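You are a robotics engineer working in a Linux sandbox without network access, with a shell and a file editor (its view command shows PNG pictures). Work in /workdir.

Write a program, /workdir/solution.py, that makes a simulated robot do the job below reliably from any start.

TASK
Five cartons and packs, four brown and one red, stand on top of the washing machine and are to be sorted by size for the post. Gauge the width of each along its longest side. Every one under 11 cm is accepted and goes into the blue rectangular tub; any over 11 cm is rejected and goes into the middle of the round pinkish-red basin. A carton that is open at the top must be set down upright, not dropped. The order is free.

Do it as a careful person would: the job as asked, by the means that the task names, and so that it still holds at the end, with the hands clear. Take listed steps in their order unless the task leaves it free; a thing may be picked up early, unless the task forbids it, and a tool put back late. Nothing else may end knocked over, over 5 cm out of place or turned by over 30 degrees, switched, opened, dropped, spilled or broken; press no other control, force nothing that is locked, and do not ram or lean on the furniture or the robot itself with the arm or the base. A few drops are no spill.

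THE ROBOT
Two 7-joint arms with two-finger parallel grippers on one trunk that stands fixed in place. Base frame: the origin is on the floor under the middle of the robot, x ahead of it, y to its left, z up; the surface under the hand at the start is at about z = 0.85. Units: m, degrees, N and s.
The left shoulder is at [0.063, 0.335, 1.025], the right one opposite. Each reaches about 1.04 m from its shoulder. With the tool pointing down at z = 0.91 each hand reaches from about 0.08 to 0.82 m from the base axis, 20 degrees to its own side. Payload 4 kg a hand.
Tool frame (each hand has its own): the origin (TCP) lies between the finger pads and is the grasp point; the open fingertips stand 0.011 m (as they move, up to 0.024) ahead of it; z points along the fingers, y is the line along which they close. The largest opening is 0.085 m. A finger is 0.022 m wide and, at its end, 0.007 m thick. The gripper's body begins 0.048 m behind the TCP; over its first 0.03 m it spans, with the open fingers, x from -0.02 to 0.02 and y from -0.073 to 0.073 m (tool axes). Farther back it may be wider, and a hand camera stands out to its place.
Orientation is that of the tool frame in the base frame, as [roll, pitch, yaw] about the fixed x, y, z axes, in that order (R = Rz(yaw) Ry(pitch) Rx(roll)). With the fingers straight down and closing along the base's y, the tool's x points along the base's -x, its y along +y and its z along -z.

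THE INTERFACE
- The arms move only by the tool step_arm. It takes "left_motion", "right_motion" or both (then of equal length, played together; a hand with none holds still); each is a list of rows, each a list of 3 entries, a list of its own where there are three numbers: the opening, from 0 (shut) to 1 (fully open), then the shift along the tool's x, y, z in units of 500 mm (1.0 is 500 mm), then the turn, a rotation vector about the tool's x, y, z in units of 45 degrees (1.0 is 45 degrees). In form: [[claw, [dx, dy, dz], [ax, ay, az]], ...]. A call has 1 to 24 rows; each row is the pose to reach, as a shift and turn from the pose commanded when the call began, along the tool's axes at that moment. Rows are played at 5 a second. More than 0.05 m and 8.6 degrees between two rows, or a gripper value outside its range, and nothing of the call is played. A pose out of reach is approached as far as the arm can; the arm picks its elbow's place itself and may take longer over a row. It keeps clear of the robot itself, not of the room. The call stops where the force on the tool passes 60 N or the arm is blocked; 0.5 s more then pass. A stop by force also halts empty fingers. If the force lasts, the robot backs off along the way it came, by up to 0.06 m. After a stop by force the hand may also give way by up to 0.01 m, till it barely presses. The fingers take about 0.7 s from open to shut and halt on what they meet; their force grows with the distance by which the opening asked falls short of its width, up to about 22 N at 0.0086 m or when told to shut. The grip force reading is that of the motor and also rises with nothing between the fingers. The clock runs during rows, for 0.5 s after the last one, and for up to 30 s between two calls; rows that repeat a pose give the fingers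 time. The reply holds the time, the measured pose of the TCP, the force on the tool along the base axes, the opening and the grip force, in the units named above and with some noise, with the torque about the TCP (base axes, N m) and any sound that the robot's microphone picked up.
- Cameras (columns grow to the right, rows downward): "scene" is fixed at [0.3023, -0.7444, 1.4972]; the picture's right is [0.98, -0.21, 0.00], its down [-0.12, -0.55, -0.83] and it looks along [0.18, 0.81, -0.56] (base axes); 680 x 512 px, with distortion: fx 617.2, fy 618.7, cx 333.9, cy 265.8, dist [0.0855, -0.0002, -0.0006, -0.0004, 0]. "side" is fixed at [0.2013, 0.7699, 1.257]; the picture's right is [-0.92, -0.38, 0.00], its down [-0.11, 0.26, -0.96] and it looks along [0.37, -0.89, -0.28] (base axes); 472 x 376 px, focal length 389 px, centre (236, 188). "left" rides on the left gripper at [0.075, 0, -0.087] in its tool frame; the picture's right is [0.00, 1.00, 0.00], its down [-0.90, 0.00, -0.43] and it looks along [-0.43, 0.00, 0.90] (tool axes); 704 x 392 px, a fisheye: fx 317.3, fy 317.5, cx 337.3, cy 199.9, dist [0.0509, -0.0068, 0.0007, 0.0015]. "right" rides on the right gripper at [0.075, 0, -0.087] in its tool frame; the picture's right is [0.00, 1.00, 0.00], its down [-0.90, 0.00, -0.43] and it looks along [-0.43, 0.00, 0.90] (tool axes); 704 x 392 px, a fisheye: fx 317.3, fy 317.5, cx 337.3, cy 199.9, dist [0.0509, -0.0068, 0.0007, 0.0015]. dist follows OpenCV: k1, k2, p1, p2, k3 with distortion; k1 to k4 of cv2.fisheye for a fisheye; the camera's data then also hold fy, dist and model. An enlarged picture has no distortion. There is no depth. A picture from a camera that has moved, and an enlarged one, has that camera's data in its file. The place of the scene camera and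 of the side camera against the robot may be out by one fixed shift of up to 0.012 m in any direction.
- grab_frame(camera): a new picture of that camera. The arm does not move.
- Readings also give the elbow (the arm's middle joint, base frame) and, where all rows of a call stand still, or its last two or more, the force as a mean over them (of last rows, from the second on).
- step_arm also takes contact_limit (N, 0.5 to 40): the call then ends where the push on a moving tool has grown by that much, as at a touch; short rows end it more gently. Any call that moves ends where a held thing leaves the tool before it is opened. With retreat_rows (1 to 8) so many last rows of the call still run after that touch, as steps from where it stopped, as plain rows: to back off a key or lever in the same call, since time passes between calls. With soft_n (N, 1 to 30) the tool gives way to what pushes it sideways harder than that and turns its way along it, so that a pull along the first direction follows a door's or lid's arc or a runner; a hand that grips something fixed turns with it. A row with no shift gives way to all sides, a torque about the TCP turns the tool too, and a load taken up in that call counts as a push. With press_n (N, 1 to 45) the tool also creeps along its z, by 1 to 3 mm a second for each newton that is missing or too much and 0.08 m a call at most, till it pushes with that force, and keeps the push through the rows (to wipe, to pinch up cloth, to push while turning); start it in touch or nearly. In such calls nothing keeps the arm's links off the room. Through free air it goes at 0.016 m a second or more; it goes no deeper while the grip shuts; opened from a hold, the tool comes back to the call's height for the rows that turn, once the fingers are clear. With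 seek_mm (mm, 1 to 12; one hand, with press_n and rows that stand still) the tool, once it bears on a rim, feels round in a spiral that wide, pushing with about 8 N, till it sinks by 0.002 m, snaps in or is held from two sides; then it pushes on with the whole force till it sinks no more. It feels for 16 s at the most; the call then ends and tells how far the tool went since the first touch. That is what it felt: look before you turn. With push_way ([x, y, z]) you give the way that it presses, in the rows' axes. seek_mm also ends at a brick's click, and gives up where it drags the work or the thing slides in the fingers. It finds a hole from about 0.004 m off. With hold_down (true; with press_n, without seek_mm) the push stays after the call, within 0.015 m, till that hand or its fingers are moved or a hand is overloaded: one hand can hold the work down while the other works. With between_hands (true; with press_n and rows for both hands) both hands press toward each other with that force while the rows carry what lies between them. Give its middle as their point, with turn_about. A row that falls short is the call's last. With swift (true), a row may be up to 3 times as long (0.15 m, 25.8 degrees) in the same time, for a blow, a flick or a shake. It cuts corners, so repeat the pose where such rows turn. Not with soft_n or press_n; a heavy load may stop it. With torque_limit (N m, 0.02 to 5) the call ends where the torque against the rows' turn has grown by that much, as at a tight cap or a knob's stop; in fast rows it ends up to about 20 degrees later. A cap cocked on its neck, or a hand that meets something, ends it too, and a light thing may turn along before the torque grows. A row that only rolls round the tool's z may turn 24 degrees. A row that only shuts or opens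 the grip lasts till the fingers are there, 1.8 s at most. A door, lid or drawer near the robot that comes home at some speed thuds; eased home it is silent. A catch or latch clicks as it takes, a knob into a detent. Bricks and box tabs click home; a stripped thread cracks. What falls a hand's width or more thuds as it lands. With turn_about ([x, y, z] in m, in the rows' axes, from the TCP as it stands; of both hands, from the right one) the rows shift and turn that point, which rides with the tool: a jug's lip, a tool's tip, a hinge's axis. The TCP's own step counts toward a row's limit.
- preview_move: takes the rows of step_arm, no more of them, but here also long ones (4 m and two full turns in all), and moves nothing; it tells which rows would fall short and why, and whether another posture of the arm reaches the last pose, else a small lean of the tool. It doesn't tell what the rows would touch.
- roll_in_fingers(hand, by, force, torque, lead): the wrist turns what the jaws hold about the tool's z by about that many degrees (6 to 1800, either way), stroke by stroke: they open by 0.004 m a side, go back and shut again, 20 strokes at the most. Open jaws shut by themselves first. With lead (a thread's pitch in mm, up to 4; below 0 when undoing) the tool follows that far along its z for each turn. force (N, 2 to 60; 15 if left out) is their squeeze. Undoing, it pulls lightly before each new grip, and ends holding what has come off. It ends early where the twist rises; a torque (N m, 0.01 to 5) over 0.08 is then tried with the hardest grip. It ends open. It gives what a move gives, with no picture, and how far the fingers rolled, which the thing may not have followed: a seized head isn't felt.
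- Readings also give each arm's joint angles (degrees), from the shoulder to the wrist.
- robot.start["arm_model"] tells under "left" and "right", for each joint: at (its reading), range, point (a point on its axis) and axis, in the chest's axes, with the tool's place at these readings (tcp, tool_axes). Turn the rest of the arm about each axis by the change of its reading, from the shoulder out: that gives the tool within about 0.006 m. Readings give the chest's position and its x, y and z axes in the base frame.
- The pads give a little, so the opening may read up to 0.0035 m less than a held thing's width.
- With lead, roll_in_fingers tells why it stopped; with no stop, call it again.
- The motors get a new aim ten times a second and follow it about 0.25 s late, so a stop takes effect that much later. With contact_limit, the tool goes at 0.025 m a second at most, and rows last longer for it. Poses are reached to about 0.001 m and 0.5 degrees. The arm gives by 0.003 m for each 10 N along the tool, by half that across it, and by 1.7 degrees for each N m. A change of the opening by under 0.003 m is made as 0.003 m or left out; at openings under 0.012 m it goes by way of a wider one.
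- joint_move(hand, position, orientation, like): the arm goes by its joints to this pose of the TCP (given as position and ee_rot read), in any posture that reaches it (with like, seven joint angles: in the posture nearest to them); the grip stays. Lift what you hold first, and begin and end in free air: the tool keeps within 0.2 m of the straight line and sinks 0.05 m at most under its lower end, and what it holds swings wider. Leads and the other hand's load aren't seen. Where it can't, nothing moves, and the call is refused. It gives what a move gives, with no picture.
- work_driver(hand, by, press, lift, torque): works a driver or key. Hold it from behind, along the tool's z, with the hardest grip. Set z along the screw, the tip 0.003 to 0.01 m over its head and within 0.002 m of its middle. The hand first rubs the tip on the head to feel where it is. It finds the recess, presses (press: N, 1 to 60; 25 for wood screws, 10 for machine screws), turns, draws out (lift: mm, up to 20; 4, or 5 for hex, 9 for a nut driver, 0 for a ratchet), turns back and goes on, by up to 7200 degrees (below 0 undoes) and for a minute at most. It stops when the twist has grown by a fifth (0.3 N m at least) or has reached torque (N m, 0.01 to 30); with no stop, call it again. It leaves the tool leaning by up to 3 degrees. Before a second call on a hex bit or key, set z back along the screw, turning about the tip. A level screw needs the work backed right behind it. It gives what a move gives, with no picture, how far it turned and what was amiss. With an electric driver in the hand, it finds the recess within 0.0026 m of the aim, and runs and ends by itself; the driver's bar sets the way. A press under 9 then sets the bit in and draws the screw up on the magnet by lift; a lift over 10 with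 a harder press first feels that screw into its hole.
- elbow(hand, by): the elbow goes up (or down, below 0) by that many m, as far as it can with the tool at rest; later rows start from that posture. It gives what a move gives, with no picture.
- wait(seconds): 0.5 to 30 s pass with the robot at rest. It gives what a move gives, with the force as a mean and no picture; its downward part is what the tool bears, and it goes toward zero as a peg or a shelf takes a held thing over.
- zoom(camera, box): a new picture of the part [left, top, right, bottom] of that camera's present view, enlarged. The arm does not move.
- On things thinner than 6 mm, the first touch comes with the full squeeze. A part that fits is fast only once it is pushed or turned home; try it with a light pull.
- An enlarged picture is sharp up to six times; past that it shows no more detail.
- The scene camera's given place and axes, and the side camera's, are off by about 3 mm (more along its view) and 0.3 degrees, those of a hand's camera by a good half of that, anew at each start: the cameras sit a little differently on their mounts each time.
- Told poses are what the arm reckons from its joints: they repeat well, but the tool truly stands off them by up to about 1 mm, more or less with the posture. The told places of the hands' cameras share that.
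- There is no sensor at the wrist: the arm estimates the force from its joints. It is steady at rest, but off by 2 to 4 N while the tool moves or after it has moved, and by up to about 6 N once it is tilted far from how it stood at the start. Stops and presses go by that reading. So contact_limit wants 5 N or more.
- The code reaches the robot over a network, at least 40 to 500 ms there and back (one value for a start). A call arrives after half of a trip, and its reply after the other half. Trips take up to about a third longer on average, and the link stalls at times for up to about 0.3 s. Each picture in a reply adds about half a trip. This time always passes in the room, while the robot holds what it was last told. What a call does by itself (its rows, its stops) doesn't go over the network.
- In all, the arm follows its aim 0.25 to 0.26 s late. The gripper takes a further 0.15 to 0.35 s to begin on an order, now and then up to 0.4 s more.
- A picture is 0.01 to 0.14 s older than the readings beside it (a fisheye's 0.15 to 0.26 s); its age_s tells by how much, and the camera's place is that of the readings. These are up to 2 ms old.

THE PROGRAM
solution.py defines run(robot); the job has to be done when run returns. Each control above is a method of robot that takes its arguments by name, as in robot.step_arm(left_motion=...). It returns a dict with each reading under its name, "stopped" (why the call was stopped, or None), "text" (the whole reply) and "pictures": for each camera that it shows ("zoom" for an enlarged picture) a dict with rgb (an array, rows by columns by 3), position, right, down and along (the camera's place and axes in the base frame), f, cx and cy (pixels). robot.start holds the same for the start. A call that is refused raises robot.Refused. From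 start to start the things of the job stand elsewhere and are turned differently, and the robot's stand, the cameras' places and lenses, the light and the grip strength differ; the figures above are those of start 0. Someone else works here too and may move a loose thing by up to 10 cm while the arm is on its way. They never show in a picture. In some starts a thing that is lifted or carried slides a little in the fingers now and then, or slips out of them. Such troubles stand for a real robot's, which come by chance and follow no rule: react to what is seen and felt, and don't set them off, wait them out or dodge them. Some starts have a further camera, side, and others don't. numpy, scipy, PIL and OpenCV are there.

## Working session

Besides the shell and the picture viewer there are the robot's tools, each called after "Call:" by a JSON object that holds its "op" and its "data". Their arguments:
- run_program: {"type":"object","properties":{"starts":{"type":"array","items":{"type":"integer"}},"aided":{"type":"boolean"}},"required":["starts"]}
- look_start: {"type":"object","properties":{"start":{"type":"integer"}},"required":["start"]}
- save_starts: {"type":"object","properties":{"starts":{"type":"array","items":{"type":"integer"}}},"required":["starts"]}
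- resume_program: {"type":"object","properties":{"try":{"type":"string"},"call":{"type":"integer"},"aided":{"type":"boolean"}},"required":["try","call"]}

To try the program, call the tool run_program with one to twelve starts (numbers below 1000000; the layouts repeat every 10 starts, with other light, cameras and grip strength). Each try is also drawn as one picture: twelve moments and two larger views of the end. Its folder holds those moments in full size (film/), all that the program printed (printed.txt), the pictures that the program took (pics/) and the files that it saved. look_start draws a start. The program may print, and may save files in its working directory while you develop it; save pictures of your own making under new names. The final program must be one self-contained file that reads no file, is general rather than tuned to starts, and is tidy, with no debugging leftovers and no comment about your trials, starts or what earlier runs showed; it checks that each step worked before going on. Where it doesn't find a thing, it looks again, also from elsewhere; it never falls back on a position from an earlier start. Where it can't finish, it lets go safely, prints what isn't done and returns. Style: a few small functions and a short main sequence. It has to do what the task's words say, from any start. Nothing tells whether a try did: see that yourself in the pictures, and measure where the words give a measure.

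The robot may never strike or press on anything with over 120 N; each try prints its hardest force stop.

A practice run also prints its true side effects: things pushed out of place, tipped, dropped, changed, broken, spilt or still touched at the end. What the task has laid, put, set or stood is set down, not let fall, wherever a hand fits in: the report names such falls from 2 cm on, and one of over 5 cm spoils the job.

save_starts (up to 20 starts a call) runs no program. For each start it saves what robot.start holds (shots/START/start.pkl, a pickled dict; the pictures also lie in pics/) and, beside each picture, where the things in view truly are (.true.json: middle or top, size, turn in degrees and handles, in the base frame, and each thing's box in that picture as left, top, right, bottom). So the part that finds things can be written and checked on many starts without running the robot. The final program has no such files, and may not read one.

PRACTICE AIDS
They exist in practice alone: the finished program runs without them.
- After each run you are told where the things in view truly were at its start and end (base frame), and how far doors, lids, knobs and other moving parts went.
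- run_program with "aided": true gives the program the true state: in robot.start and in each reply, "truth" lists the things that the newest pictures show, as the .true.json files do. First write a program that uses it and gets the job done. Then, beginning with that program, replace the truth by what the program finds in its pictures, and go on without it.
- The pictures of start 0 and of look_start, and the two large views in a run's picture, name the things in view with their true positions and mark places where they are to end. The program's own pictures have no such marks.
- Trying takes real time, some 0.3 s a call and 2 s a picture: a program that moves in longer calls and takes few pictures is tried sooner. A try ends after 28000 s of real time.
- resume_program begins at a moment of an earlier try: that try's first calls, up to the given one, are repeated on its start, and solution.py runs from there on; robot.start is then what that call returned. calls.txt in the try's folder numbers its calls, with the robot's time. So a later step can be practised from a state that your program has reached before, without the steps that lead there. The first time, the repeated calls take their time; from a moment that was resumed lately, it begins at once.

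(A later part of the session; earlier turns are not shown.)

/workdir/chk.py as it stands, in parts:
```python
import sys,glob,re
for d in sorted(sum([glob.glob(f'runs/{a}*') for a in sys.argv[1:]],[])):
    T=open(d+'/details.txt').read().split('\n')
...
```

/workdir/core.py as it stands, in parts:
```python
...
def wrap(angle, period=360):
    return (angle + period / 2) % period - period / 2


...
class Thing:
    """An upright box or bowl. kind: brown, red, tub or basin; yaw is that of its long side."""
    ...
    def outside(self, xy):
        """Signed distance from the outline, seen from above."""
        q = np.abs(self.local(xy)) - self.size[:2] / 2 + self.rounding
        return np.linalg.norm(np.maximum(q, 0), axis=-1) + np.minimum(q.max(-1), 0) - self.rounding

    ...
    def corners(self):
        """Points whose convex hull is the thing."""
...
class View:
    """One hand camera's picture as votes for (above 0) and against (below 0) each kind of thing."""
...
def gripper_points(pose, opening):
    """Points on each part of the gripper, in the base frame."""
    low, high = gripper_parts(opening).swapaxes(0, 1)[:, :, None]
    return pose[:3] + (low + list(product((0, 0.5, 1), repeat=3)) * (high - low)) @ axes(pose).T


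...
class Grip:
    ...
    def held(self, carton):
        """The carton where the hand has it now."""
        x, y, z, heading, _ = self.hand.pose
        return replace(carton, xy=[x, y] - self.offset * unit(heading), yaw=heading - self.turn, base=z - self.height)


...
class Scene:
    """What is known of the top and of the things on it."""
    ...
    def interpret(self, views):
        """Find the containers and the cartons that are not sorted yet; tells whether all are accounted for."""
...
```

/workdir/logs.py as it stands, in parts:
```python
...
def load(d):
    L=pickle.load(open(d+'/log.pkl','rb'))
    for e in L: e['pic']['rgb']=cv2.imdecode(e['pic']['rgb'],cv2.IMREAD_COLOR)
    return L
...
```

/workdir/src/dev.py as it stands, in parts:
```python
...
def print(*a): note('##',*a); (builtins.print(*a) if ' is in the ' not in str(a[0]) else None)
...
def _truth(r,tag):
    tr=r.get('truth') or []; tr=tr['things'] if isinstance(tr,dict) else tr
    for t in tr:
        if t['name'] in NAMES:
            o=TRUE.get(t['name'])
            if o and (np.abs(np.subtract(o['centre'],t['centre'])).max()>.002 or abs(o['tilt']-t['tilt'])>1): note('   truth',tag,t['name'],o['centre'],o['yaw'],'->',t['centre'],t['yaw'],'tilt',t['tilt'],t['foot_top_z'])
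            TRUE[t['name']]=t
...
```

```bash
cd /workdir && cat v9.py; grep -v "^     *[0-9]*\.[0-9] " runs/016_start47/details.txt | cut -c1-220 | head -110
```

```text
import pickle,sys,numpy as np,cv2
from core import *
def getview(e,held=None):
    p=dict(e['pic']); p['rgb']=cv2.imdecode(p['rgb'],1)
    hidden=list(gripper_points(e['pose'],e['opening'])[:7])
    return View(p,hidden),p
def topof(L):
    return outline([getview(e)[0] for e in L[:4]])
if __name__=='__main__':
    L=pickle.load(open('runs/%s/log.pkl'%sys.argv[1],'rb')); kind=sys.argv[2]; top=topof(L); rows=[]
    for i in map(int,sys.argv[3:]):
        v,p=getview(L[i]); v.vote(top); c=cell(L[i]['pose'][:2]).astype(int)
        w=v.votes[kind]/np.maximum(v.weight,1e-3)
        im=np.dstack([np.clip(-w,0,1),np.clip(w,0,1),~v.seen*0.4])*255
        pad=cv2.copyMakeBorder(im.astype(np.uint8),200,200,200,200,0)
        crop=pad[c[1]+4:c[1]+396,c[0]+4:c[0]+396]
        print(i,L[i]['tag'],L[i]['pose'].round(3))
        rows.append(np.hstack([p['rgb'],np.ascontiguousarray(np.rot90(crop[::-1],1))]))
    cv2.imwrite('my/a.png',np.vstack(rows)[...,::-1])
survey 3 top [ 0.393 -0.283] missing [0, 0]
     tub xy [ 0.56  -0.164] yaw 9 size [200. 140.  55.] base 0.850 | plastic tub err [ 0. -2.] -0.5 
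     basin xy [0.855 0.203] yaw 67 size [240. 240.  99.] base 0.850 | plastic basin err [3. 2.] -26.7 
     red xy [ 0.537 -0.019] yaw 0 size [133.  64.  83.] base 0.850 | tea box err [-3.  1.] 0.1 
     brown xy [0.626 0.264] yaw 184 size [71. 52. 16.] base 0.850 | pea seed box err [ 1. -1.] 0.2 
     brown xy [0.5   0.074] yaw -56 size [70. 45. 86.] base 0.850 | poppy seed parcel err [-1. -4.] -0.7 
     brown xy [0.534 0.211] yaw 100 size [70. 52. 17.] base 0.850 | bean seed box err [-0. -1.] -0.4 
     brown xy [ 0.715 -0.023] yaw -17 size [66. 49. 20.] base 0.850 | carrot seed box err [-2. -3.] 0.4 
PLAN brown xy [0.5   0.074] yaw -56 size [70. 45. 86.] base 0.850 | poppy seed parcel err [-1. -4.] -0.7 right 270 0 0.022 room 0.008 cpu 0.2
   look 4 reach_for brown xy [0.509 0.083] yaw -57 size [70. 45. 86.] base 0.850 | poppy seed parcel err [8. 5.] -2.4 shift 13.1/15 agree 0.55
   look 5 reach_for brown xy [0.512 0.084] yaw -55 size [59. 34. 86.] base 0.850 | poppy seed parcel err [11.  6.] 0.3 shift 2.8/8 agree 0.86
   look 6 reach_for brown xy [0.509 0.083] yaw -57 size [59. 34. 86.] base 0.850 | poppy seed parcel err [8. 5.] -1.8 shift 2.7/10 agree 0.71
## the fingers do not feel the width that was seen
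survey 10 top [ 0.393 -0.283] missing [0, 0]
     tub xy [ 0.561 -0.164] yaw 189 size [200. 140.  55.] base 0.850 | plastic tub err [ 1. -2.] -0.4 
     basin xy [0.856 0.204] yaw 115 size [240. 240.  99.] base 0.850 | plastic basin err [4. 3.] 20.7 
     red xy [ 0.538 -0.019] yaw -0 size [132.  65.  83.] base 0.850 | tea box err [-2.  1.] -0.1 
     brown xy [0.625 0.264] yaw 4 size [71. 51. 16.] base 0.850 | pea seed box err [-0. -1.] -0.2 
     brown xy [0.5   0.074] yaw 125 size [68. 45. 88.] base 0.850 | poppy seed parcel err [-2. -3.] -0.3 
     brown xy [0.534 0.211] yaw 100 size [69. 52. 17.] base 0.850 | bean seed box err [-0. -1.] -0.3 
     brown xy [ 0.716 -0.023] yaw 162 size [66. 48. 19.] base 0.850 | carrot seed box err [-1. -3.] -1.2 
PLAN brown xy [0.5   0.074] yaw 125 size [68. 45. 88.] base 0.850 | poppy seed parcel err [-2. -3.] -0.3 right 90 -20 0.014 room 0.008 cpu 0.8
   look 11 reach_for brown xy [0.508 0.079] yaw 123 size [68. 45. 88.] base 0.850 | poppy seed parcel err [6. 2.] -1.9 shift 9.1/15 agree 0.71
   look 12 reach_for brown xy [0.509 0.08 ] yaw 125 size [60. 39. 88.] base 0.850 | poppy seed parcel err [7. 3.] -0.2 shift 1.8/8 agree 0.94
   look 13 reach_for brown xy [0.513 0.079] yaw 121 size [60. 39. 88.] base 0.850 | poppy seed parcel err [11.  3.] -4.4 shift 4.7/10 agree 0.78
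## the fingers do not feel the width that was seen
survey 17 top [ 0.393 -0.283] missing [0, 0]
     tub xy [ 0.561 -0.164] yaw 9 size [200. 140.  55.] base 0.850 | plastic tub err [ 1. -2.] 0.0 
     basin xy [0.855 0.204] yaw 114 size [240. 240.  99.] base 0.850 | plastic basin err [3. 3.] 20.0 
     red xy [ 0.537 -0.019] yaw 0 size [134.  66.  83.] base 0.850 | tea box err [-3.  1.] 0.1 
     brown xy [0.626 0.264] yaw 184 size [71. 52. 16.] base 0.850 | pea seed box err [ 1. -1.] -0.2 
     brown xy [0.501 0.073] yaw 125 size [68. 45. 88.] base 0.850 | poppy seed parcel err [-1. -3.] -0.4 
     brown xy [0.534 0.211] yaw 99 size [69. 52. 16.] base 0.850 | bean seed box err [ 0. -1.] -0.6 
     brown xy [ 0.716 -0.023] yaw 162 size [66. 49. 19.] base 0.850 | carrot seed box err [-1. -3.] -1.0 
PLAN brown xy [0.501 0.073] yaw 125 size [68. 45. 88.] base 0.850 | poppy seed parcel err [-1. -3.] -0.4 left 180 0 0.022 room 0.011 cpu 0.7
   look 18 reach_for brown xy [0.5   0.074] yaw 119 size [68. 45. 88.] base 0.850 | poppy seed parcel err [-2. -2.] -6.5 shift 4.0/15 agree 0.66
   look 19 reach_for brown xy [0.502 0.075] yaw 123 size [70. 41. 88.] base 0.850 | poppy seed parcel err [ 0. -1.] -1.8 shift 3.9/8 agree 0.68
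   look 20 reach_for brown xy [0.501 0.073] yaw 123 size [70. 41. 88.] base 0.850 | poppy seed parcel err [-1. -3.] -1.6 shift 1.9/10 agree 0.47
   truth deliver poppy seed parcel [0.502, 0.076, 0.884] -55.0 -> [0.46, 0.101, 0.884] -56.0 tilt 0 [0.85, 0.918]
   look 21 deliver brown xy [0.459 0.087] yaw 108 size [81. 52. 88.] base 0.850 | poppy seed parcel err [ -1. -14.] -16.1 shift 17.7/25 agree 0.08
## the brown carton is not where it was expected
survey 25 top [ 0.393 -0.283] missing [0, 0]
     tub xy [ 0.56  -0.165] yaw 189 size [200. 140.  55.] base 0.850 | plastic tub err [ 0. -3.] -0.0 
     basin xy [0.856 0.204] yaw 69 size [240. 240.  99.] base 0.850 | plastic basin err [4. 3.] -24.7 
     red xy [ 0.538 -0.019] yaw 180 size [133.  63.  81.] base 0.850 | tea box err [-2.  1.] -0.1 
     brown xy [0.459 0.099] yaw -56 size [67. 47. 63.] base 0.850 | poppy seed parcel err [-1. -2.] -0.0 
     brown xy [0.626 0.264] yaw 183 size [71. 51. 15.] base 0.850 | pea seed box err [ 1. -1.] -0.6 
     brown xy [0.534 0.211] yaw 100 size [70. 52. 16.] base 0.850 | bean seed box err [-0. -1.] -0.4 
     brown xy [ 0.716 -0.023] yaw 162 size [67. 49. 18.] base 0.850 | carrot seed box err [-1. -3.] -0.7 
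PLAN brown xy [0.459 0.099] yaw -56 size [67. 47. 63.] base 0.850 | poppy seed parcel err [-1. -2.] -0.0 right 270 0 0.022 room 0.013 cpu 0.3
   look 26 reach_for brown xy [0.461 0.101] yaw -57 size [67. 47. 63.] base 0.850 | poppy seed parcel err [ 1. -0.] -0.5 shift 2.9/15 agree 0.96
   look 27 reach_for brown xy [0.43  0.055] yaw -35 size [ 74. 158.  63.] base 0.850 | poppy seed parcel err [-30. -46.] 21.1 shift 56.7/8 agree 0.74
## the brown carton is not where it was expected
survey 31 top [ 0.393 -0.283] missing [0, 0]
     tub xy [ 0.56  -0.164] yaw 9 size [200. 140.  55.] base 0.850 | plastic tub err [ 0. -2.] -0.3 
     basin xy [0.855 0.203] yaw 70 size [240. 240.  99.] base 0.850 | plastic basin err [3. 2.] -23.8 
     red xy [ 0.537 -0.019] yaw -0 size [133.  65.  82.] base 0.850 | tea box err [-3.  1.] -0.0 
     brown xy [0.459 0.099] yaw 124 size [67. 47. 64.] base 0.850 | poppy seed parcel err [-1. -2.] -0.3 
     brown xy [0.625 0.264] yaw 184 size [71. 51. 16.] base 0.850 | pea seed box err [ 0. -1.] -0.5 
     brown xy [0.534 0.211] yaw 100 size [69. 52. 16.] base 0.850 | bean seed box err [-0. -1.] -0.5 
     brown xy [ 0.716 -0.023] yaw -18 size [67. 48. 19.] base 0.850 | carrot seed box err [-1. -3.] -1.1 
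PLAN red xy [ 0.537 -0.019] yaw -0 size [133.  65.  82.] base 0.850 | tea box err [-3.  1.] -0.0 left 180 -30 0.022 room 0.017 cpu 0.1
   look 32 reach_for red xy [ 0.54  -0.016] yaw -0 size [133.  65.  82.] base 0.850 | tea box err [0. 4.] -0.2 shift 3.6/15 agree 0.83
   look 33 reach_for red xy [ 0.538 -0.017] yaw -0 size [138.  63.  82.] base 0.850 | tea box err [-2.  3.] -0.1 shift 2.1/8 agree 0.87
   look 34 reach_for red xy [ 0.536 -0.018] yaw 0 size [138.  63.  82.] base 0.850 | tea box err [-4.  2.] 0.2 shift 2.2/10 agree 0.88
   truth deliver tea box [0.54, -0.02, 0.889] 0.0 -> [0.857, 0.201, 1.005] -9.0 tilt 0 [0.965, 1.044]
   look 35 deliver basin xy [0.865 0.199] yaw 72 size [240. 240.  99.] base 0.850 | plastic basin err [13. -2.] -22.5 shift 10.2/27 agree 0.94
   truth deliver tea box [0.857, 0.201, 1.005] -9.0 -> [0.858, 0.202, 0.905] -9.0 tilt 1 [0.864, 0.946]
   truth deliver plastic basin [0.852, 0.201, 0.899] 94.0 -> [0.857, 0.202, 0.899] 94.0 tilt 0 [0.85, 0.949]
   look 36 deliver red xy [0.858 0.207] yaw -9 size [141.  66.  82.] base 0.868 | tea box err [-0.  5.] 0.0 shift 4.4/25 agree 0.77
## a red carton of 14.1 cm is in the basin
survey 40 top [ 0.393 -0.283] missing [0, 0]
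     tub xy [ 0.56  -0.165] yaw 9 size [200. 140.  55.] base 0.850 | plastic tub err [ 0. -3.] -0.0 
     basin xy [0.861 0.205] yaw 69 size [240. 240.  99.] base 0.850 | plastic basin err [4. 3.] -24.6 
     brown xy [0.459 0.098] yaw 124 size [67. 47. 63.] base 0.850 | poppy seed parcel err [-1. -3.] 0.2 
     brown xy [0.625 0.264] yaw 184 size [70. 52. 16.] base 0.850 | pea seed box err [ 0. -1.] -0.3 
     brown xy [0.534 0.211] yaw 99 size [70. 51. 16.] base 0.850 | bean seed box err [-0. -1.] -0.6 
     brown xy [ 0.715 -0.023] yaw 162 size [68. 48. 19.] base 0.850 | carrot seed box err [-2. -3.] -1.1 
PLAN brown xy [0.459 0.098] yaw 124 size [67. 47. 63.] base 0.850 | poppy seed parcel err [-1. -3.] 0.2 left 90 -20 0.022 room 0.074 cpu 0.5
   look 41 reach_for brown xy [0.459 0.101] yaw 124 size [67. 47. 63.] base 0.850 | poppy seed parcel err [-1.  0.] -0.2 shift 3.0/15 agree 0.94
   look 42 reach_for brown xy [0.459 0.1  ] yaw 124 size [70. 48. 63.] base 0.850 | poppy seed parcel err [-1. -1.] 0.5 shift 1.4/8 agree 0.92
   look 43 reach_for brown xy [0.458 0.1  ] yaw 124 size [70. 48. 63.] base 0.850 | poppy seed parcel err [-2. -1.] -0.2 shift 1.5/10 agree 0.83
   truth deliver poppy seed parcel [0.46, 0.101, 0.884] -56.0 -> [0.62, -0.156, 0.96] -81.0 tilt 0 [0.926, 0.994]
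   look 44 deliver tub xy [ 0.561 -0.162] yaw 9 size [200. 140.  55.] base 0.850 | plastic tub err [1. 0.] -0.2 shift 3.3/27 agree 0.97
   truth deliver poppy seed parcel [0.62, -0.156, 0.96] -81.0 -> [0.621, -0.155, 0.888] -81.0 tilt 0 [0.854, 0.922]
   look 45 deliver brown xy [ 0.623 -0.155] yaw 98 size [73. 51. 63.] base 0.854 | poppy seed parcel err [2. 0.] -1.2 shift 2.4/25 agree 0.82
## a brown carton of 7.3 cm is in the tub
survey 49 top [ 0.393 -0.283] missing [0, 0]
     tub xy [ 0.561 -0.165] yaw 9 size [200. 140.  55.] base 0.850 | plastic tub err [ 1. -3.] 0.0 
     basin xy [0.861 0.205] yaw 66 size [240. 240.  99.] base 0.850 | plastic basin err [4. 3.] -27.6 
     brown xy [0.625 0.264] yaw 184 size [71. 52. 16.] base 0.850 | pea seed box err [-0. -1.] -0.2 
     brown xy [0.533 0.211] yaw 99 size [70. 52. 16.] base 0.850 | bean seed box err [-1. -1.] -0.5 
     brown xy [ 0.715 -0.023] yaw 163 size [67. 48. 19.] base 0.850 | carrot seed box err [-2. -3.] 0.3 
     brown xy [ 0.621 -0.155] yaw 99 size [73. 51. 63.] base 0.854 | poppy seed parcel err [-0. -0.] -0.1 packed
PLAN brown xy [0.533 0.211] yaw 99 size [70. 52. 16.] base 0.850 | bean seed box err [-1. -1.] -0.5 left 90 -20 0.022 room 0.054 cpu 0.7
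   look 50 reach_for brown xy [0.534 0.212] yaw 100 size [70. 52. 16.] base 0.850 | bean seed box err [0. 0.] -0.3 shift 1.6/15 agree 0.65
   look 51 reach_for brown xy [0.533 0.212] yaw 100 size [71. 53. 16.] base 0.850 | bean seed box err [-1.  0.] -0.3 shift 0.9/8 agree 0.64
   look 52 reach_for brown xy [0.533 0.212] yaw 100 size [71. 53. 16.] base 0.850 | bean seed box err [-1. -0.] -0.4 shift 0.4/10 agree 0.60
   truth deliver bean seed box [0.534, 0.212, 0.86] 10.0 -> [0.566, -0.164, 0.946] 8.0 tilt 0 [0.936, 0.957]
   look 53 deliver tub xy [ 0.562 -0.163] yaw 9 size [200. 140.  55.] base 0.850 | plastic tub err [ 2. -1.] -0.1 shift 2.2/27 agree 0.57
   truth deliver bean seed box [0.566, -0.164, 0.946] 8.0 -> [0.567, -0.164, 0.864] 9.0 tilt 0 [0.854, 0.874]
   look 54 deliver brown xy [ 0.567 -0.164] yaw 99 size [70. 52. 16.] base 0.854 | bean seed box err [-0.  0.] 0.4 shift 0.7/25 agree 0.52
## a brown carton of 7.1 cm is in the tub
survey 58 top [ 0.393 -0.283] missing [0, 0]
     tub xy [ 0.56  -0.166] yaw 189 size [200. 140.  55.] base 0.850 | plastic tub err [ 0. -3.] -0.4 
     basin xy [0.861 0.205] yaw 70 size [240. 240.  99.] base 0.850 | plastic basin err [4. 3.] -24.5 
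     brown xy [0.625 0.264] yaw 184 size [71. 52. 16.] base 0.850 | pea seed box err [ 0. -1.] -0.2 
     brown xy [ 0.715 -0.023] yaw 162 size [68. 48. 19.] base 0.850 | carrot seed box err [-2. -3.] -0.6 
     brown xy [ 0.621 -0.155] yaw 99 size [73. 51. 63.] base 0.854 | poppy seed parcel err [-1.  1.] -0.1 packed
     brown xy [ 0.567 -0.163] yaw 99 size [70. 52. 16.] base 0.854 | bean seed box err [0. 1.] 0.2 packed
```

```bash
cd /workdir && python v9.py 016_start47 brown 0 1 2 3
```

```text
0 survey [4.00e-01 1.20e-01 1.16e+00 2.95e+02 7.70e+00]
1 survey [ 4.00000e-01 -1.20000e-01  1.16100e+00 -2.94986e+02  8.00000e+00]
2 survey [  0.47    0.341   1.149 295.158  12.   ]
3 survey [   0.47    -0.341    1.15  -294.9     11.8  ]
```

View /workdir/my/a.png

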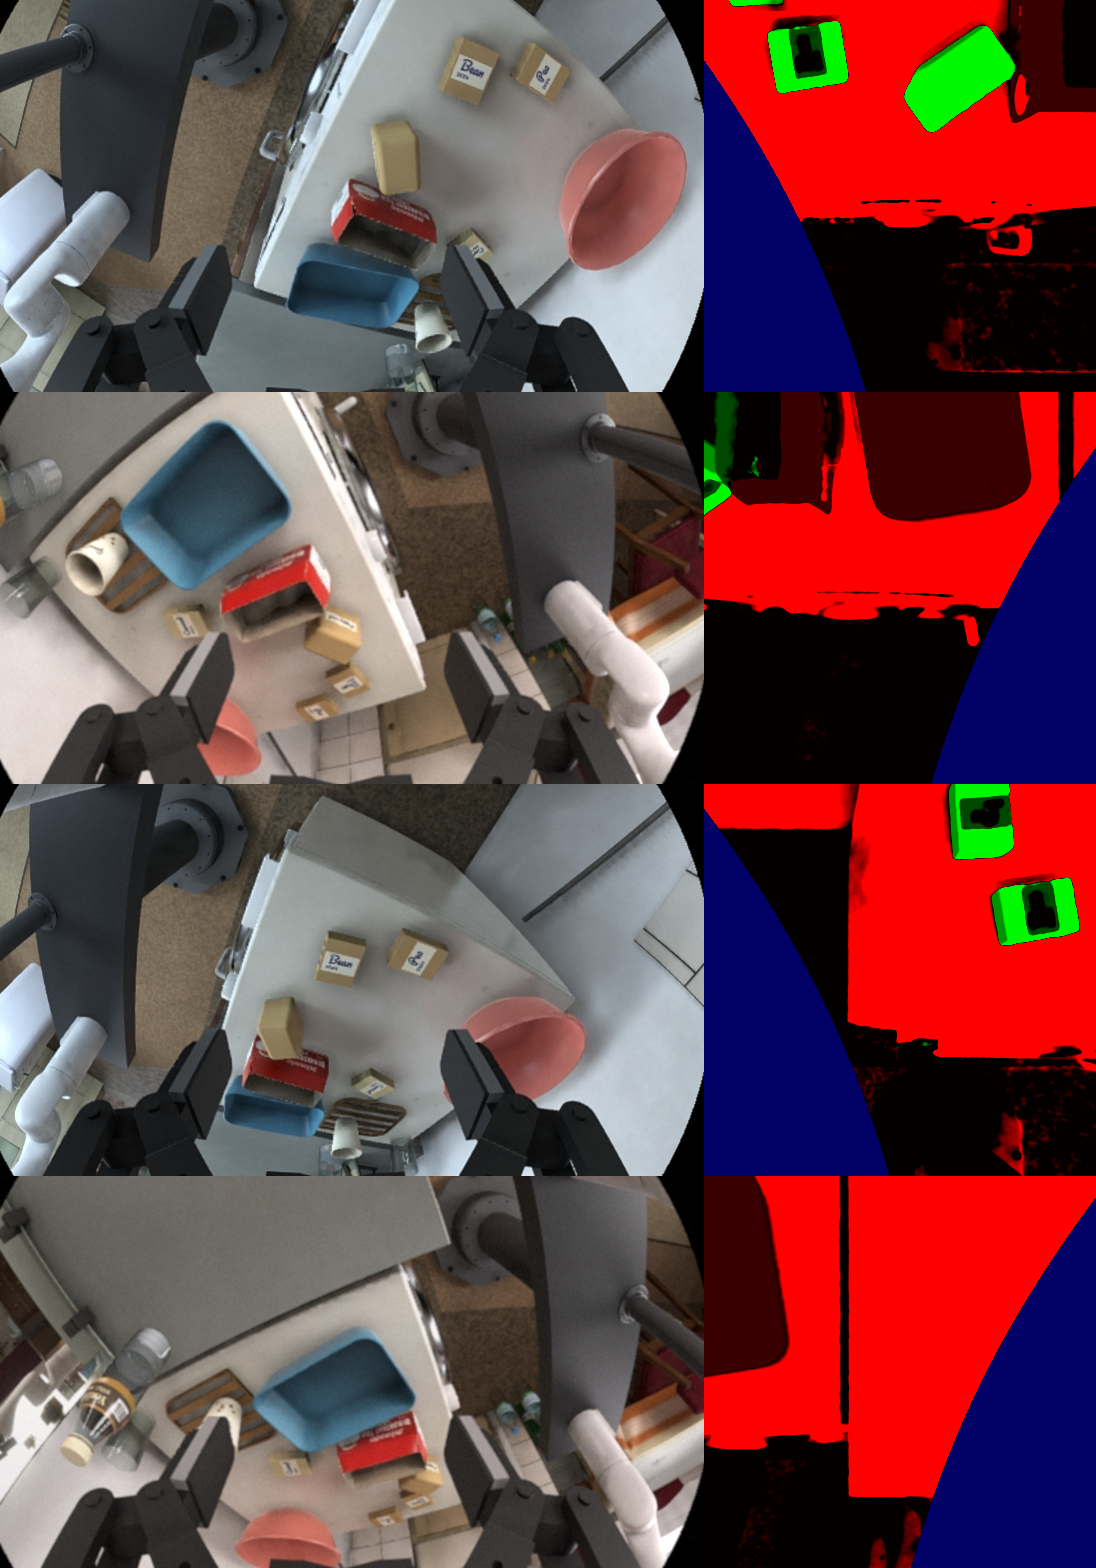

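```bash
cd /workdir && cat ev3.py; nproc; ls runs | wc -l; ls runs/*/log.pkl | wc -l; du -sh runs; grep -v "^     *[0-9]*\.[0-9] " runs/016_start40/details.txt | grep -B4 "## the" | cut -c1-200
```

```text
from ev2 import *
def one(d):
    L=load(d); out=[]; top=outline([view(e) for e in L[:4]]); rng=np.random.default_rng(1)
    def TT(e): return {k:thing(t) for k,t in e['truth'].items()}
    def noisy(t,s=1,sz=1): return replace(t,xy=t.xy+rng.normal(0,.003*s,2),yaw=t.yaw+rng.normal(0,1.5*s),size=t.size+sz*(rng.normal(0,.003,3)-[.003,.003,0]))
    def prep(e,T,name,held=None):
        v=view(e,held).vote(top)
        for k,t in T.items():
            if k!=name and not t.hollow and t.top>T[name].base+.005: v.cover(noisy(t,.5,.5),['brown','red','mouth','lit'])
        return v
    for i,e in enumerate(L):
        T=TT(e)
        if e['tag']=='hover':
            name=min((k for k in T if not T[k].hollow),key=lambda k:np.linalg.norm(T[k].xy-e['pose'][:2]))
            hv=prep(e,T,name); t=T[name]
            SV=[prep(x,T,name) for x in L[i-4:i]]; s0=best_fit([noisy(t)],SV,.003,3); f=fit(s0,[hv],.003); out.append(('hover',d,i,name,err(f,t),agreement(f,[hv])))
        if e['tag']=='near':
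            nv=prep(e,T,name)
            g=fit(f,[nv],.003)
            if np.linalg.norm(T[name].xy-t.xy)>.002: print('moved',d,i,name,err(T[name],t)[:3],'seen',err(g,f)[:3],round(agreement(g,[nv]),2)); continue
            out.append(('near-hover',d,i,name,err(g,f),agreement(g,[nv])))
            g0=g
            g=fit(g0,[hv,nv]+SV,.002,3); out.append(('gaugeB',d,i,name,err(g,t),agreement(g,[hv,nv])))
            g=fit(g0,[nv],.002,2); out.append(('gaugeC',d,i,name,err(g,t),agreement(g,[nv])))
            g=fit(g0,[hv,nv],.002,2); out.append(('gauge',d,i,name,err(g,t),agreement(g,[hv,nv])))
        if e['tag'] in('gripped','after'):
            t=T[name]; v=prep(e,T,name); s=replace(t,size=g.size)
            f=fit(noisy(s,1,0),[v],.003); out.append((e['tag'],d,i,name,err(f,t),agreement(f,[v])))
        if e['tag']=='over':
            v=view(e,replace(t,size=t.size+.006)).vote(top)
            for k in('plastic tub','plastic basin'):
                if T[k].outside(t.xy)<0:
                    for s in(1,12):
                        f=best_fit([noisy(T[k],s,0)],[v],.01); out.append(('bowl%d'%s,d,i,k,err(f,T[k]),agreement(f,[v])))
    return out
if __name__=='__main__':
    R=sum(Pool(2).map(one,sys.argv[1:]),[])
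    pickle.dump(R,open('my/R.pkl','wb'))
    for tag in dict.fromkeys(r[0] for r in R):
        print('==',tag); summary([r[1:] for r in R if r[0]==tag])
2
47
40
2.0G	runs
PLAN brown xy [0.393 0.078] yaw 75 size [69. 48. 59.] base 0.850 | poppy seed parcel err [-2. -1.] 2.2 right 90 0 0.022 room 0.044 cpu 0.1
   look 6 reach_for brown xy [0.389 0.079] yaw 77 size [69. 48. 59.] base 0.850 | poppy seed parcel err [-6.  0.] 4.4 shift 5.0/15 agree 0.88
   look 7 reach_for brown xy [0.387 0.081] yaw 72 size [71. 63. 59.] base 0.850 | poppy seed parcel err [-8.  2.] -1.2 shift 4.1/8 agree 0.78
   look 8 reach_for brown xy [0.391 0.072] yaw 73 size [71. 63. 59.] base 0.850 | poppy seed parcel err [-4. -7.] -0.2 shift 10.1/10 agree 0.13
## the brown carton is not where it was expected
--
PLAN red xy [ 0.475 -0.094] yaw 156 size [138.  64.  79.] base 0.850 | tea box err [-1. -5.] 0.0 left 0 -30 0.022 room 0.010 cpu 0.1
   look 15 reach_for red xy [ 0.477 -0.092] yaw 156 size [138.  64.  79.] base 0.850 | tea box err [ 1. -3.] -0.0 shift 2.4/15 agree 0.84
   truth reach_for tea box [0.476, -0.089, 0.889] 156.0 -> [0.519, -0.06, 0.889] 153.0 tilt 0 [0.85, 0.928]
   look 16 reach_for red xy [ 0.492 -0.051] yaw 153 size [194.  66.  79.] base 0.850 | tea box err [-27.   9.] -0.2 shift 44.3/8 agree 0.58
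## the red carton is not where it was expected
--
PLAN brown xy [0.394 0.079] yaw 76 size [69. 48. 59.] base 0.850 | poppy seed parcel err [-1. -0.] 2.8 right 270 0 0.022 room 0.044 cpu 0.1
   look 32 reach_for brown xy [0.394 0.08 ] yaw 75 size [69. 48. 59.] base 0.850 | poppy seed parcel err [-1.  1.] 1.8 shift 1.4/15 agree 0.95
   look 33 reach_for brown xy [0.395 0.079] yaw 74 size [71. 50. 59.] base 0.850 | poppy seed parcel err [0. 0.] 0.7 shift 1.0/8 agree 0.89
   look 34 reach_for brown xy [0.373 0.096] yaw 84 size [71. 50. 59.] base 0.850 | poppy seed parcel err [-22.  17.] 11.5 shift 28.1/10 agree 0.84
## the brown carton is not where it was expected
--
     brown xy [0.492 0.081] yaw 104 size [70. 52. 13.] base 0.850 | bean seed box err [-0. -1.] -0.0 
PLAN brown xy [0.394 0.079] yaw 76 size [69. 48. 59.] base 0.850 | poppy seed parcel err [-1. -0.] 3.0 right 90 -20 0.022 room 0.041 cpu 0.4
   look 41 reach_for brown xy [0.397 0.077] yaw 74 size [69. 48. 59.] base 0.850 | poppy seed parcel err [ 2. -2.] 0.8 shift 3.7/15 agree 0.94
   look 42 reach_for brown xy [0.377 0.084] yaw 73 size [71. 86. 59.] base 0.850 | poppy seed parcel err [-18.   5.] 0.1 shift 20.7/8 agree 0.72
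## the brown carton is not where it was expected
```

```bash
cd /workdir && python v9.py 016_start40 brown 7 8 34 42; grep -v "^     *[0-9]*\.[0-9] " runs/016_start40/details.txt | grep -n "truth" | cut -c1-200
```

```text
7 reach_for [ 3.890e-01  7.900e-02  9.440e-01 -1.932e+02  2.000e-01]
8 reach_for [ 3.870e-01  8.100e-02  8.850e-01 -1.984e+02 -1.000e-01]
34 reach_for [  0.395   0.079   0.885 -16.3     0.1  ]
42 reach_for [ 3.980e-01  7.700e-02  9.440e-01 -1.962e+02 -2.010e+01]
24:   truth reach_for tea box [0.476, -0.089, 0.889] 156.0 -> [0.519, -0.06, 0.889] 153.0 tilt 0 [0.85, 0.928]
39:   truth deliver tea box [0.519, -0.06, 0.889] 153.0 -> [0.804, 0.022, 1.001] 157.0 tilt 0 [0.962, 1.041]
41:   truth deliver tea box [0.804, 0.022, 1.001] 157.0 -> [0.804, 0.021, 0.904] 157.0 tilt 0 [0.865, 0.943]
78:   truth deliver poppy seed parcel [0.395, 0.079, 0.884] 73.0 -> [0.545, -0.232, 0.955] 90.0 tilt 0 [0.921, 0.989]
80:   truth deliver poppy seed parcel [0.545, -0.232, 0.955] 90.0 -> [0.546, -0.232, 0.888] 90.0 tilt 0 [0.854, 0.922]
94:   truth deliver bean seed box [0.492, 0.082, 0.86] -166.0 -> [0.492, -0.232, 0.944] -179.0 tilt 0 [0.934, 0.954]
96:   truth deliver bean seed box [0.492, -0.232, 0.944] -179.0 -> [0.49, -0.232, 0.864] -180.0 tilt 0 [0.854, 0.874]
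110:   truth deliver pea seed box [0.563, 0.227, 0.86] 1.0 -> [0.439, -0.233, 0.948] 0.0 tilt 0 [0.937, 0.958]
112:   truth deliver pea seed box [0.439, -0.233, 0.948] 0.0 -> [0.437, -0.233, 0.864] 0.0 tilt 0 [0.854, 0.874]
126:   truth deliver carrot seed box [0.614, 0.053, 0.86] -90.0 -> [0.468, -0.233, 0.976] -180.0 tilt 0 [0.966, 0.986]
128:   truth deliver bean seed box [0.49, -0.232, 0.864] -180.0 -> [0.492, -0.233, 0.864] -180.0 tilt 0 [0.854, 0.874]
129:   truth deliver plastic tub [0.49, -0.23, 0.877] 0.0 -> [0.492, -0.23, 0.877] 0.0 tilt 0 [0.85, 0.905]
130:   truth deliver pea seed box [0.437, -0.233, 0.864] 0.0 -> [0.439, -0.233, 0.864] 0.0 tilt 0 [0.854, 0.874]
131:   truth deliver carrot seed box [0.468, -0.233, 0.976] -180.0 -> [0.469, -0.233, 0.884] -180.0 tilt 0 [0.874, 0.894]
132:   truth deliver poppy seed parcel [0.546, -0.232, 0.888] 90.0 -> [0.548, -0.233, 0.888] 90.0 tilt 0 [0.854, 0.922]
```

View /workdir/my/a.png

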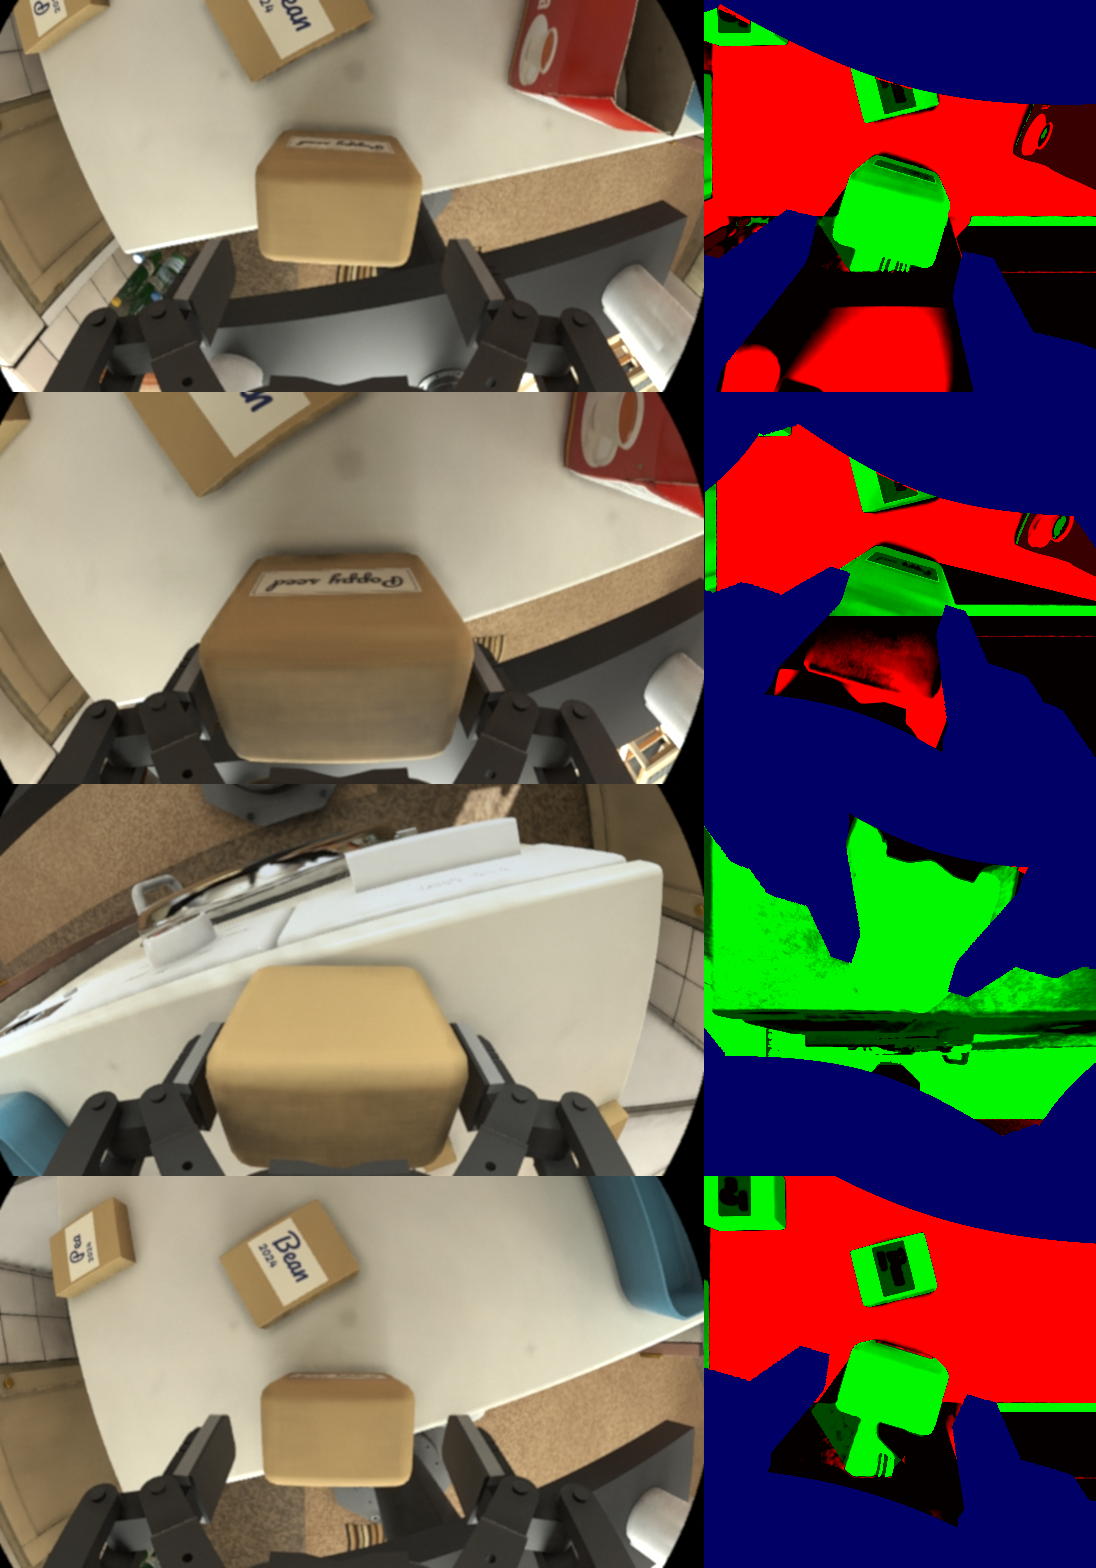

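```bash
cd /workdir && cat ev2.py | head -50; ls runs; python - <<'E'
import pickle,glob
for d in sorted(glob.glob('runs/*/log.pkl')):
    L=pickle.load(open(d,'rb')); print(d,len(L),''.join(e['tag'][0] for e in L))
E
```

```text
from ev import *
from multiprocessing import Pool
cv2.setNumThreads(1)
def one(d):
    L=load(d); out=[]; top=None
    starts=[i for i,e in enumerate(L) if e['tag']=='survey' and (i==0 or L[i-1]['tag']!='survey')]
    for i in starts[:NS]:
        if max(abs(abs(e['pose'][3])-295)+abs(e['pose'][2]-1.155)*300 for e in L[i:i+4])>8: print('odd',d,i); continue
        V=[view(e) for e in L[i:i+4]]
        if top is None: top=outline(V)
        [v.vote(top) for v in V]
        T={k:thing(t) for k,t in L[i+3]['truth'].items()}
        tub,basin=T['plastic tub'],T['plastic basin']
        packed=[t for t in T.values() if not t.hollow and (tub.outside(t.xy)<0 or basin.outside(t.xy)<0)]
        F=[find_bowl(k,V) for k in BOWLS]
        if None in F: print('NO BOWL',d,i,[agreement(x,V) for x in(tub,basin)],[peak(V,k,130) for k in BOWLS],basin.xy*1000); continue
        for v in V:
            v.cover(F[1],['red','mouth'])
            for t in packed: v.cover(t,['red','mouth','brown','lit'])
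        keep=[{k:x.copy() for k,x in v.votes.items()} for v in V]
        F+=find_cartons('red',V,1-sum(t.kind=='red' for t in packed))
        for v in V:
            for f in F[2:]: v.cover(f,['brown','lit'])
        F+=find_cartons('brown',V,4-sum(t.kind=='brown' for t in packed))
        for v,k in zip(V,keep): v.votes=k
        got=set()
        for f in F:
            k=min(T,key=lambda k:np.linalg.norm(T[k].xy-f.xy)+(T[k].kind!=f.kind)+(T[k] in packed)); got.add(k); out.append((d,i,k,err(f,T[k]),agreement(f,V)))
        for k,t in T.items():
            if k not in got and t not in packed: print('MISSED',d,i,k)
    return out
def summary(R):
    for cl in ('plastic tub','plastic basin','tea box','poppy','seed box'):
        r=[x for x in R if cl in x[2]]
        if not r: continue
        E=np.array([x[3] for x in r]); A=np.array([x[4] for x in r])
        print(cl.ljust(14),len(r),'mean',E.mean(0),'sd',E.std(0),'min',E.min(0),'max',E.max(0),'agree',np.round([A.min()*100,A.mean()*100]))
NS=int(sys.argv[1]) if __name__=='__main__' else 0
if __name__=='__main__':
    R=sum(Pool(2).map(one,sys.argv[2:]),[])
    for r in R:
        if np.abs(r[3][:2]).max()>7 or np.abs(r[3][2:]).max()>10: print(r[0],r[1],r[2],r[3],round(r[4],2))
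    summary(R)
002_start0
003_start0
004_start0
005_start1
005_start2
005_start3
005_start5
005_start7
005_start9
006_start4
006_start6
007_start0
007_start8
007_start9
008_start21
008_start22
008_start23
008_start24
008_start25
008_start26
008_start27
008_start30
008_start38
008_start39
009_start26
010_start27
011_start38
012_start22
012_start25
012_start26
012_start27
012_start38
012_start39
013_start39
014_start39
015_start39
016_start39
016_start40
016_start41
016_start42
016_start43
016_start44
016_start45
016_start46
016_start47
016_start48
016_start49
runs/003_start0/log.pkl 0 
runs/004_start0/log.pkl 64 sssshngloldasssshngloldasssshngloldasssshngloldasssshngloldassss
runs/005_start1/log.pkl 83 sssshngloldasssshngloldasssshntsssshngloldasssshngloldasssshngloldasssshngloldassss
runs/005_start2/log.pkl 76 sssshngloldasssshngloldasssshngloldasssshngloldasssshngloldasssshngloldassss
runs/005_start3/log.pkl 60 sssshngloldasssshngloldasssshngloldasssshngloldasssshnglolda
runs/005_start5/log.pkl 71 sssshngloldasssshngloldasssshngloldasssshntsssshngloldasssshngloldassss
runs/005_start7/log.pkl 88 sssshngloldasssshngloldasssshngloldasssshngloldasssshngloldasssshngloldasssshngloldassss
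runs/005_start9/log.pkl 102 sssshngloldasssshngloldasssshntsssshngloldasssshngloldasssshngloldasssshngloldasssshntsssshngloldassss
runs/006_start4/log.pkl 76 sssshngloldasssshngloldasssshngloldasssshngloldasssshngloldasssshngloldassss
runs/006_start6/log.pkl 76 sssshngloldasssshngloldasssshngloldasssshngloldasssshngloldasssshngloldassss
runs/007_start0/log.pkl 49 ssssrrrddssssrrrddssssrrrddssssrrrddssssrrrddssss
runs/007_start8/log.pkl 49 ssssrrrddssssrrrddssssrrrddssssrrrddssssrrrddssss
runs/007_start9/log.pkl 65 ssssrrrdssssrrrddssssrrrddssssrrrdssssrrrddssssrrrddssssrrrddssss
runs/008_start21/log.pkl 57 ssssrrrddssssrrrddssssrrrddssssrrrdssssrrrddssssrrrddssss
runs/008_start22/log.pkl 69 ssssrrrdssssrrssssrrrddssssrrrddssssrrrddssssrrrddssssrrssssrrrddssss
runs/008_start23/log.pkl 65 ssssssrrrddssssrrssssrrrddssssrrrddssssrrrddssssrrrdssssrrrddssss
runs/008_start24/log.pkl 57 ssssrrrddssssrrrddssssrrrdssssrrrddssssrrrddssssrrrddssss
runs/008_start25/log.pkl 50 ssssrssssrrrddssssrrrddssssrrrddssssrrrddssssrrrdd
runs/008_start26/log.pkl 0 
runs/008_start27/log.pkl 70 ssssrrrddssssrrrddssssrrrssssrrrdssssrrrddssssrrssssrrrddssssrrrddssss
runs/008_start30/log.pkl 49 ssssrrrddssssrrrddssssrrrddssssrrrddssssrrrddssss
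runs/008_start38/log.pkl 61 ssssrrrddssssrrrddssssrrrdssssrrrdssssrrrddssssrrrddssssrrrdd
runs/008_start39/log.pkl 57 ssssrrrdssssrrrddssssrrrddssssrrrddssssrrrddssssrrrddssss
runs/012_start22/log.pkl 57 ssssrrrdssssrrrddssssrrrddssssrrrddssssrrrddssssrrrddssss
runs/012_start25/log.pkl 63 ssssrrrddssssrrrddssssrrssssrrrddssssrrrddssssrrrdssssrrrddssss
runs/012_start26/log.pkl 73 ssssrrrddssssrrrddssssrrrdssssrrrddssssrrrdssssrrrddssssrrrdssssrrrddssss
runs/012_start27/log.pkl 65 ssssrrrddssssrrrddssssrrrdssssrrrddssssrrrddssssrrrdssssrrrddssss
runs/012_start38/log.pkl 49 ssssrrrddssssrrrddssssrrrddssssrrrddssssrrrddssss
runs/012_start39/log.pkl 43 ssssrrrdssssrrrddssssrrrddssssrrrddssssssss
runs/016_start39/log.pkl 54 ssssrssssrrrddssssrrrddssssrrrddssssrrrddssssrrrddssss
runs/016_start40/log.pkl 87 ssssssrrrssssssrrssssrrrddssssssrrrssssssrrssssrrrddssssssrrrddssssrrrddssssssrrrddssss
runs/016_start41/log.pkl 55 ssssrrrddssssrrrddssssrrssssrrrddssssrrrddssssrrrddssss
runs/016_start42/log.pkl 49 ssssrrrddssssrrrddssssrrrddssssrrrddssssrrrddssss
runs/016_start43/log.pkl 55 ssssrrrddssssrrrddssssrrrddssssrrrddssssrrssssrrrddssss
runs/016_start44/log.pkl 49 ssssrrrddssssrrrddssssrrrddssssrrrddssssrrrddssss
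runs/016_start45/log.pkl 49 ssssrrrddssssrrrddssssrrrddssssrrrddssssrrrddssss
runs/016_start46/log.pkl 59 ssssrrrddssssrrrddssssrrssssrrrddssssrrrddssssrrrddssssssss
runs/016_start47/log.pkl 77 ssssrrrssssrrrssssrrrdssssrrssssrrrddssssrrrddssssrrrddssssrrrddssssrrrddssss
runs/016_start48/log.pkl 49 ssssrrrddssssrrrddssssrrrddssssrrrddssssrrrddssss
runs/016_start49/log.pkl 65 ssssrrrdssssrrrddssssrrrddssssrrrddssssrrrddssssrrrdssssrrrddssss
```

```bash
cd /workdir && cat > ev4.py <<'E'
"""offline: interpret() on logged surveys.  usage: ev4.py OUT NSURVEYS run-prefixes..."""
import pickle,sys,glob,importlib,os,numpy as np,cv2,inspect
from multiprocessing import Pool
C=importlib.import_module(os.environ.get('CORE','core')); globals().update({k:v for k,v in vars(C).items() if not k.startswith('__')})
cv2.setNumThreads(1); np.set_printoptions(suppress=True,precision=1,linewidth=200)
NAMES={'tea box':'red','plastic tub':'tub','plastic basin':'basin','bean seed box':'brown','pea seed box':'brown','carrot seed box':'brown','poppy seed parcel':'brown'}
SIZE={'tea box':[.14,.066,.078],'poppy seed parcel':[.072,.05,.068],'plastic tub':[.2,.14,.055],'plastic basin':[.24,.24,.099]}
def thing(t):
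    n=t['name']; return Thing(NAMES[n],np.array(t['centre'][:2]),t['yaw']+(90 if 'seed box' in n else 0),np.array(SIZE.get(n,[.07,.052,.02])),t['foot_top_z'][0])
def view(e,top=None,held=None):
    p=dict(e['pic']); p['rgb']=cv2.imdecode(p['rgb'],1)
    hidden=list(gripper_points(e['pose'],e['opening'])[:7])+([replace(held,size=held.size+.008).corners()] if held else [])
    return View(p,hidden,top) if top is not None and 'top' in inspect.signature(View).parameters else View(p,hidden)
def err(f,t):
    dy=wrap(f.yaw-t.yaw,180)*(t.kind!='basin'); s=f.size.copy()
    if abs(dy)>45: dy=wrap(dy,90); s=s[[1,0,2]]
    return np.r_[(f.xy-t.xy)*1000,dy,(s-t.size)*1000]
def one(d):
    L=pickle.load(open(d+'/log.pkl','rb')); out=[]; top=None
    starts=[i for i,e in enumerate(L) if e['tag']=='survey' and (i==0 or L[i-1]['tag']!='survey')]
    for i in starts[:NS]:
        if len(L)<i+4 or max(abs(abs(e['pose'][3])-295)+abs(e['pose'][2]-1.155)*300 for e in L[i:i+4])>8: continue
        V=[view(e,top) for e in L[i:i+4]]
        T={k:thing(t) for k,t in L[i+3]['truth'].items()}
        tub,basin=T['plastic tub'],T['plastic basin']
        s=Scene.__new__(Scene); s.top=top; s.tub=tub; s.basin=None; s.waiting=[]
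        s.packed=[t for t in T.values() if not t.hollow and tub.outside(t.xy)<0]; s.rejected=[t for t in T.values() if not t.hollow and basin.outside(t.xy)<0]
        s.interpret(V); top=s.top; got=set()
        for f in [s.tub,s.basin]+s.waiting:
            if f is None: print('NO BOWL',d,i); continue
            k=min(T,key=lambda k:np.linalg.norm(T[k].xy-f.xy)+(T[k].kind!=f.kind)+(T[k] in s.packed)); got.add(k); out.append((d[5:],i,k,err(f,T[k])))
        for k,t in T.items():
            if k not in got and t not in s.packed+s.rejected: print('MISSED',d,i,k,flush=True)
    return out
def summary(R):
    for r in R:
        if np.abs(r[3][:2]).max()>7 or np.abs(r[3][2:]).max()>10: print(*r)
    for cl in ('plastic tub','plastic basin','tea box','poppy','seed box'):
        E=np.array([x[3] for x in R if cl in x[2]])
        if len(E): print(cl.ljust(14),len(E),'mean',E.mean(0),'sd',E.std(0),'min',E.min(0),'max',E.max(0))
if __name__=='__main__':
    NS=int(sys.argv[2]); D=sorted(d for a in sys.argv[3:] for d in glob.glob(f'runs/{a}*') if os.path.exists(d+'/log.pkl'))
    R=sum(Pool(2).map(one,D,1),[]); pickle.dump(R,open('my/%s.pkl'%sys.argv[1],'wb')); summary(R)
E
cp core.py core_old.py; time CORE=core_old python ev4.py old 2 00 01
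```

```text
MISSED runs/008_start23 0 carrot seed box
MISSED runs/016_start40 0 bean seed box
MISSED runs/016_start40 9 bean seed box
MISSED runs/016_start40 9 carrot seed box
007_start0 0 poppy seed parcel [  1.5  -2.7   0.7 -10.5  -5.4   3. ]
008_start23 0 poppy seed parcel [ -3.1  30.3  10.5  64.8   1.7 -14. ]
008_start30 0 plastic basin [ 8.6  0.3 -0.   0.   0.   0. ]
008_start30 9 plastic basin [8.3 0.3 0.  0.  0.  0. ]
016_start39 5 tea box [ -3.4   2.5  -0.1 -10.2  -1.1   2.5]
016_start40 0 poppy seed parcel [ -1.8  -0.2   1.7  -2.1  -2.5 -10.6]
016_start40 9 poppy seed parcel [ -1.4   0.    2.4  -2.8  -2.3 -10.1]
016_start47 0 poppy seed parcel [-1.  -3.8 -0.7 -2.2 -4.7 18.1]
016_start47 7 poppy seed parcel [-1.6 -2.9 -0.3 -4.  -4.9 19.9]
plastic tub    76 mean [ 0.3 -1.6 -0.1  0.   0.   0. ] sd [1.4 1.3 0.7 0.  0.  0. ] min [-2.9 -4.  -2.4  0.   0.   0. ] max [4.2 1.5 1.2 0.  0.  0. ]
plastic basin  76 mean [1.6 0.  0.  0.  0.  0. ] sd [3.  2.5 0.  0.  0.  0. ] min [-4.5 -6.  -0.   0.   0.   0. ] max [ 8.6  6.5 -0.   0.   0.   0. ]
tea box        74 mean [-0.8 -0.7 -0.1 -6.2 -2.3  4.3] sd [1.8 2.8 0.5 1.7 1.6 1.5] min [ -3.6  -5.4  -1.2 -10.2  -6.2   0.3] max [ 3.7  4.8  1.2 -1.5  1.9  8.3]
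poppy          52 mean [-0.5 -0.7  0.  -3.4 -4.1 -2. ] sd [1.4 4.7 1.7 9.8 1.7 5.2] min [ -3.1  -4.4  -3.1 -10.5  -8.1 -14. ] max [ 2.5 30.3 10.5 64.8  1.7 19.9]
seed box       224 mean [-0.3 -0.8 -0.1 -1.6 -2.  -1.8] sd [1.6 1.9 0.6 2.3 2.1 3.2] min [-4.2 -5.4 -2.3 -8.7 -9.5 -9. ] max [4.9 3.8 1.6 5.9 4.2 5.9]
real	1m55.370s
user	3m43.909s
sys	0m2.718s
```

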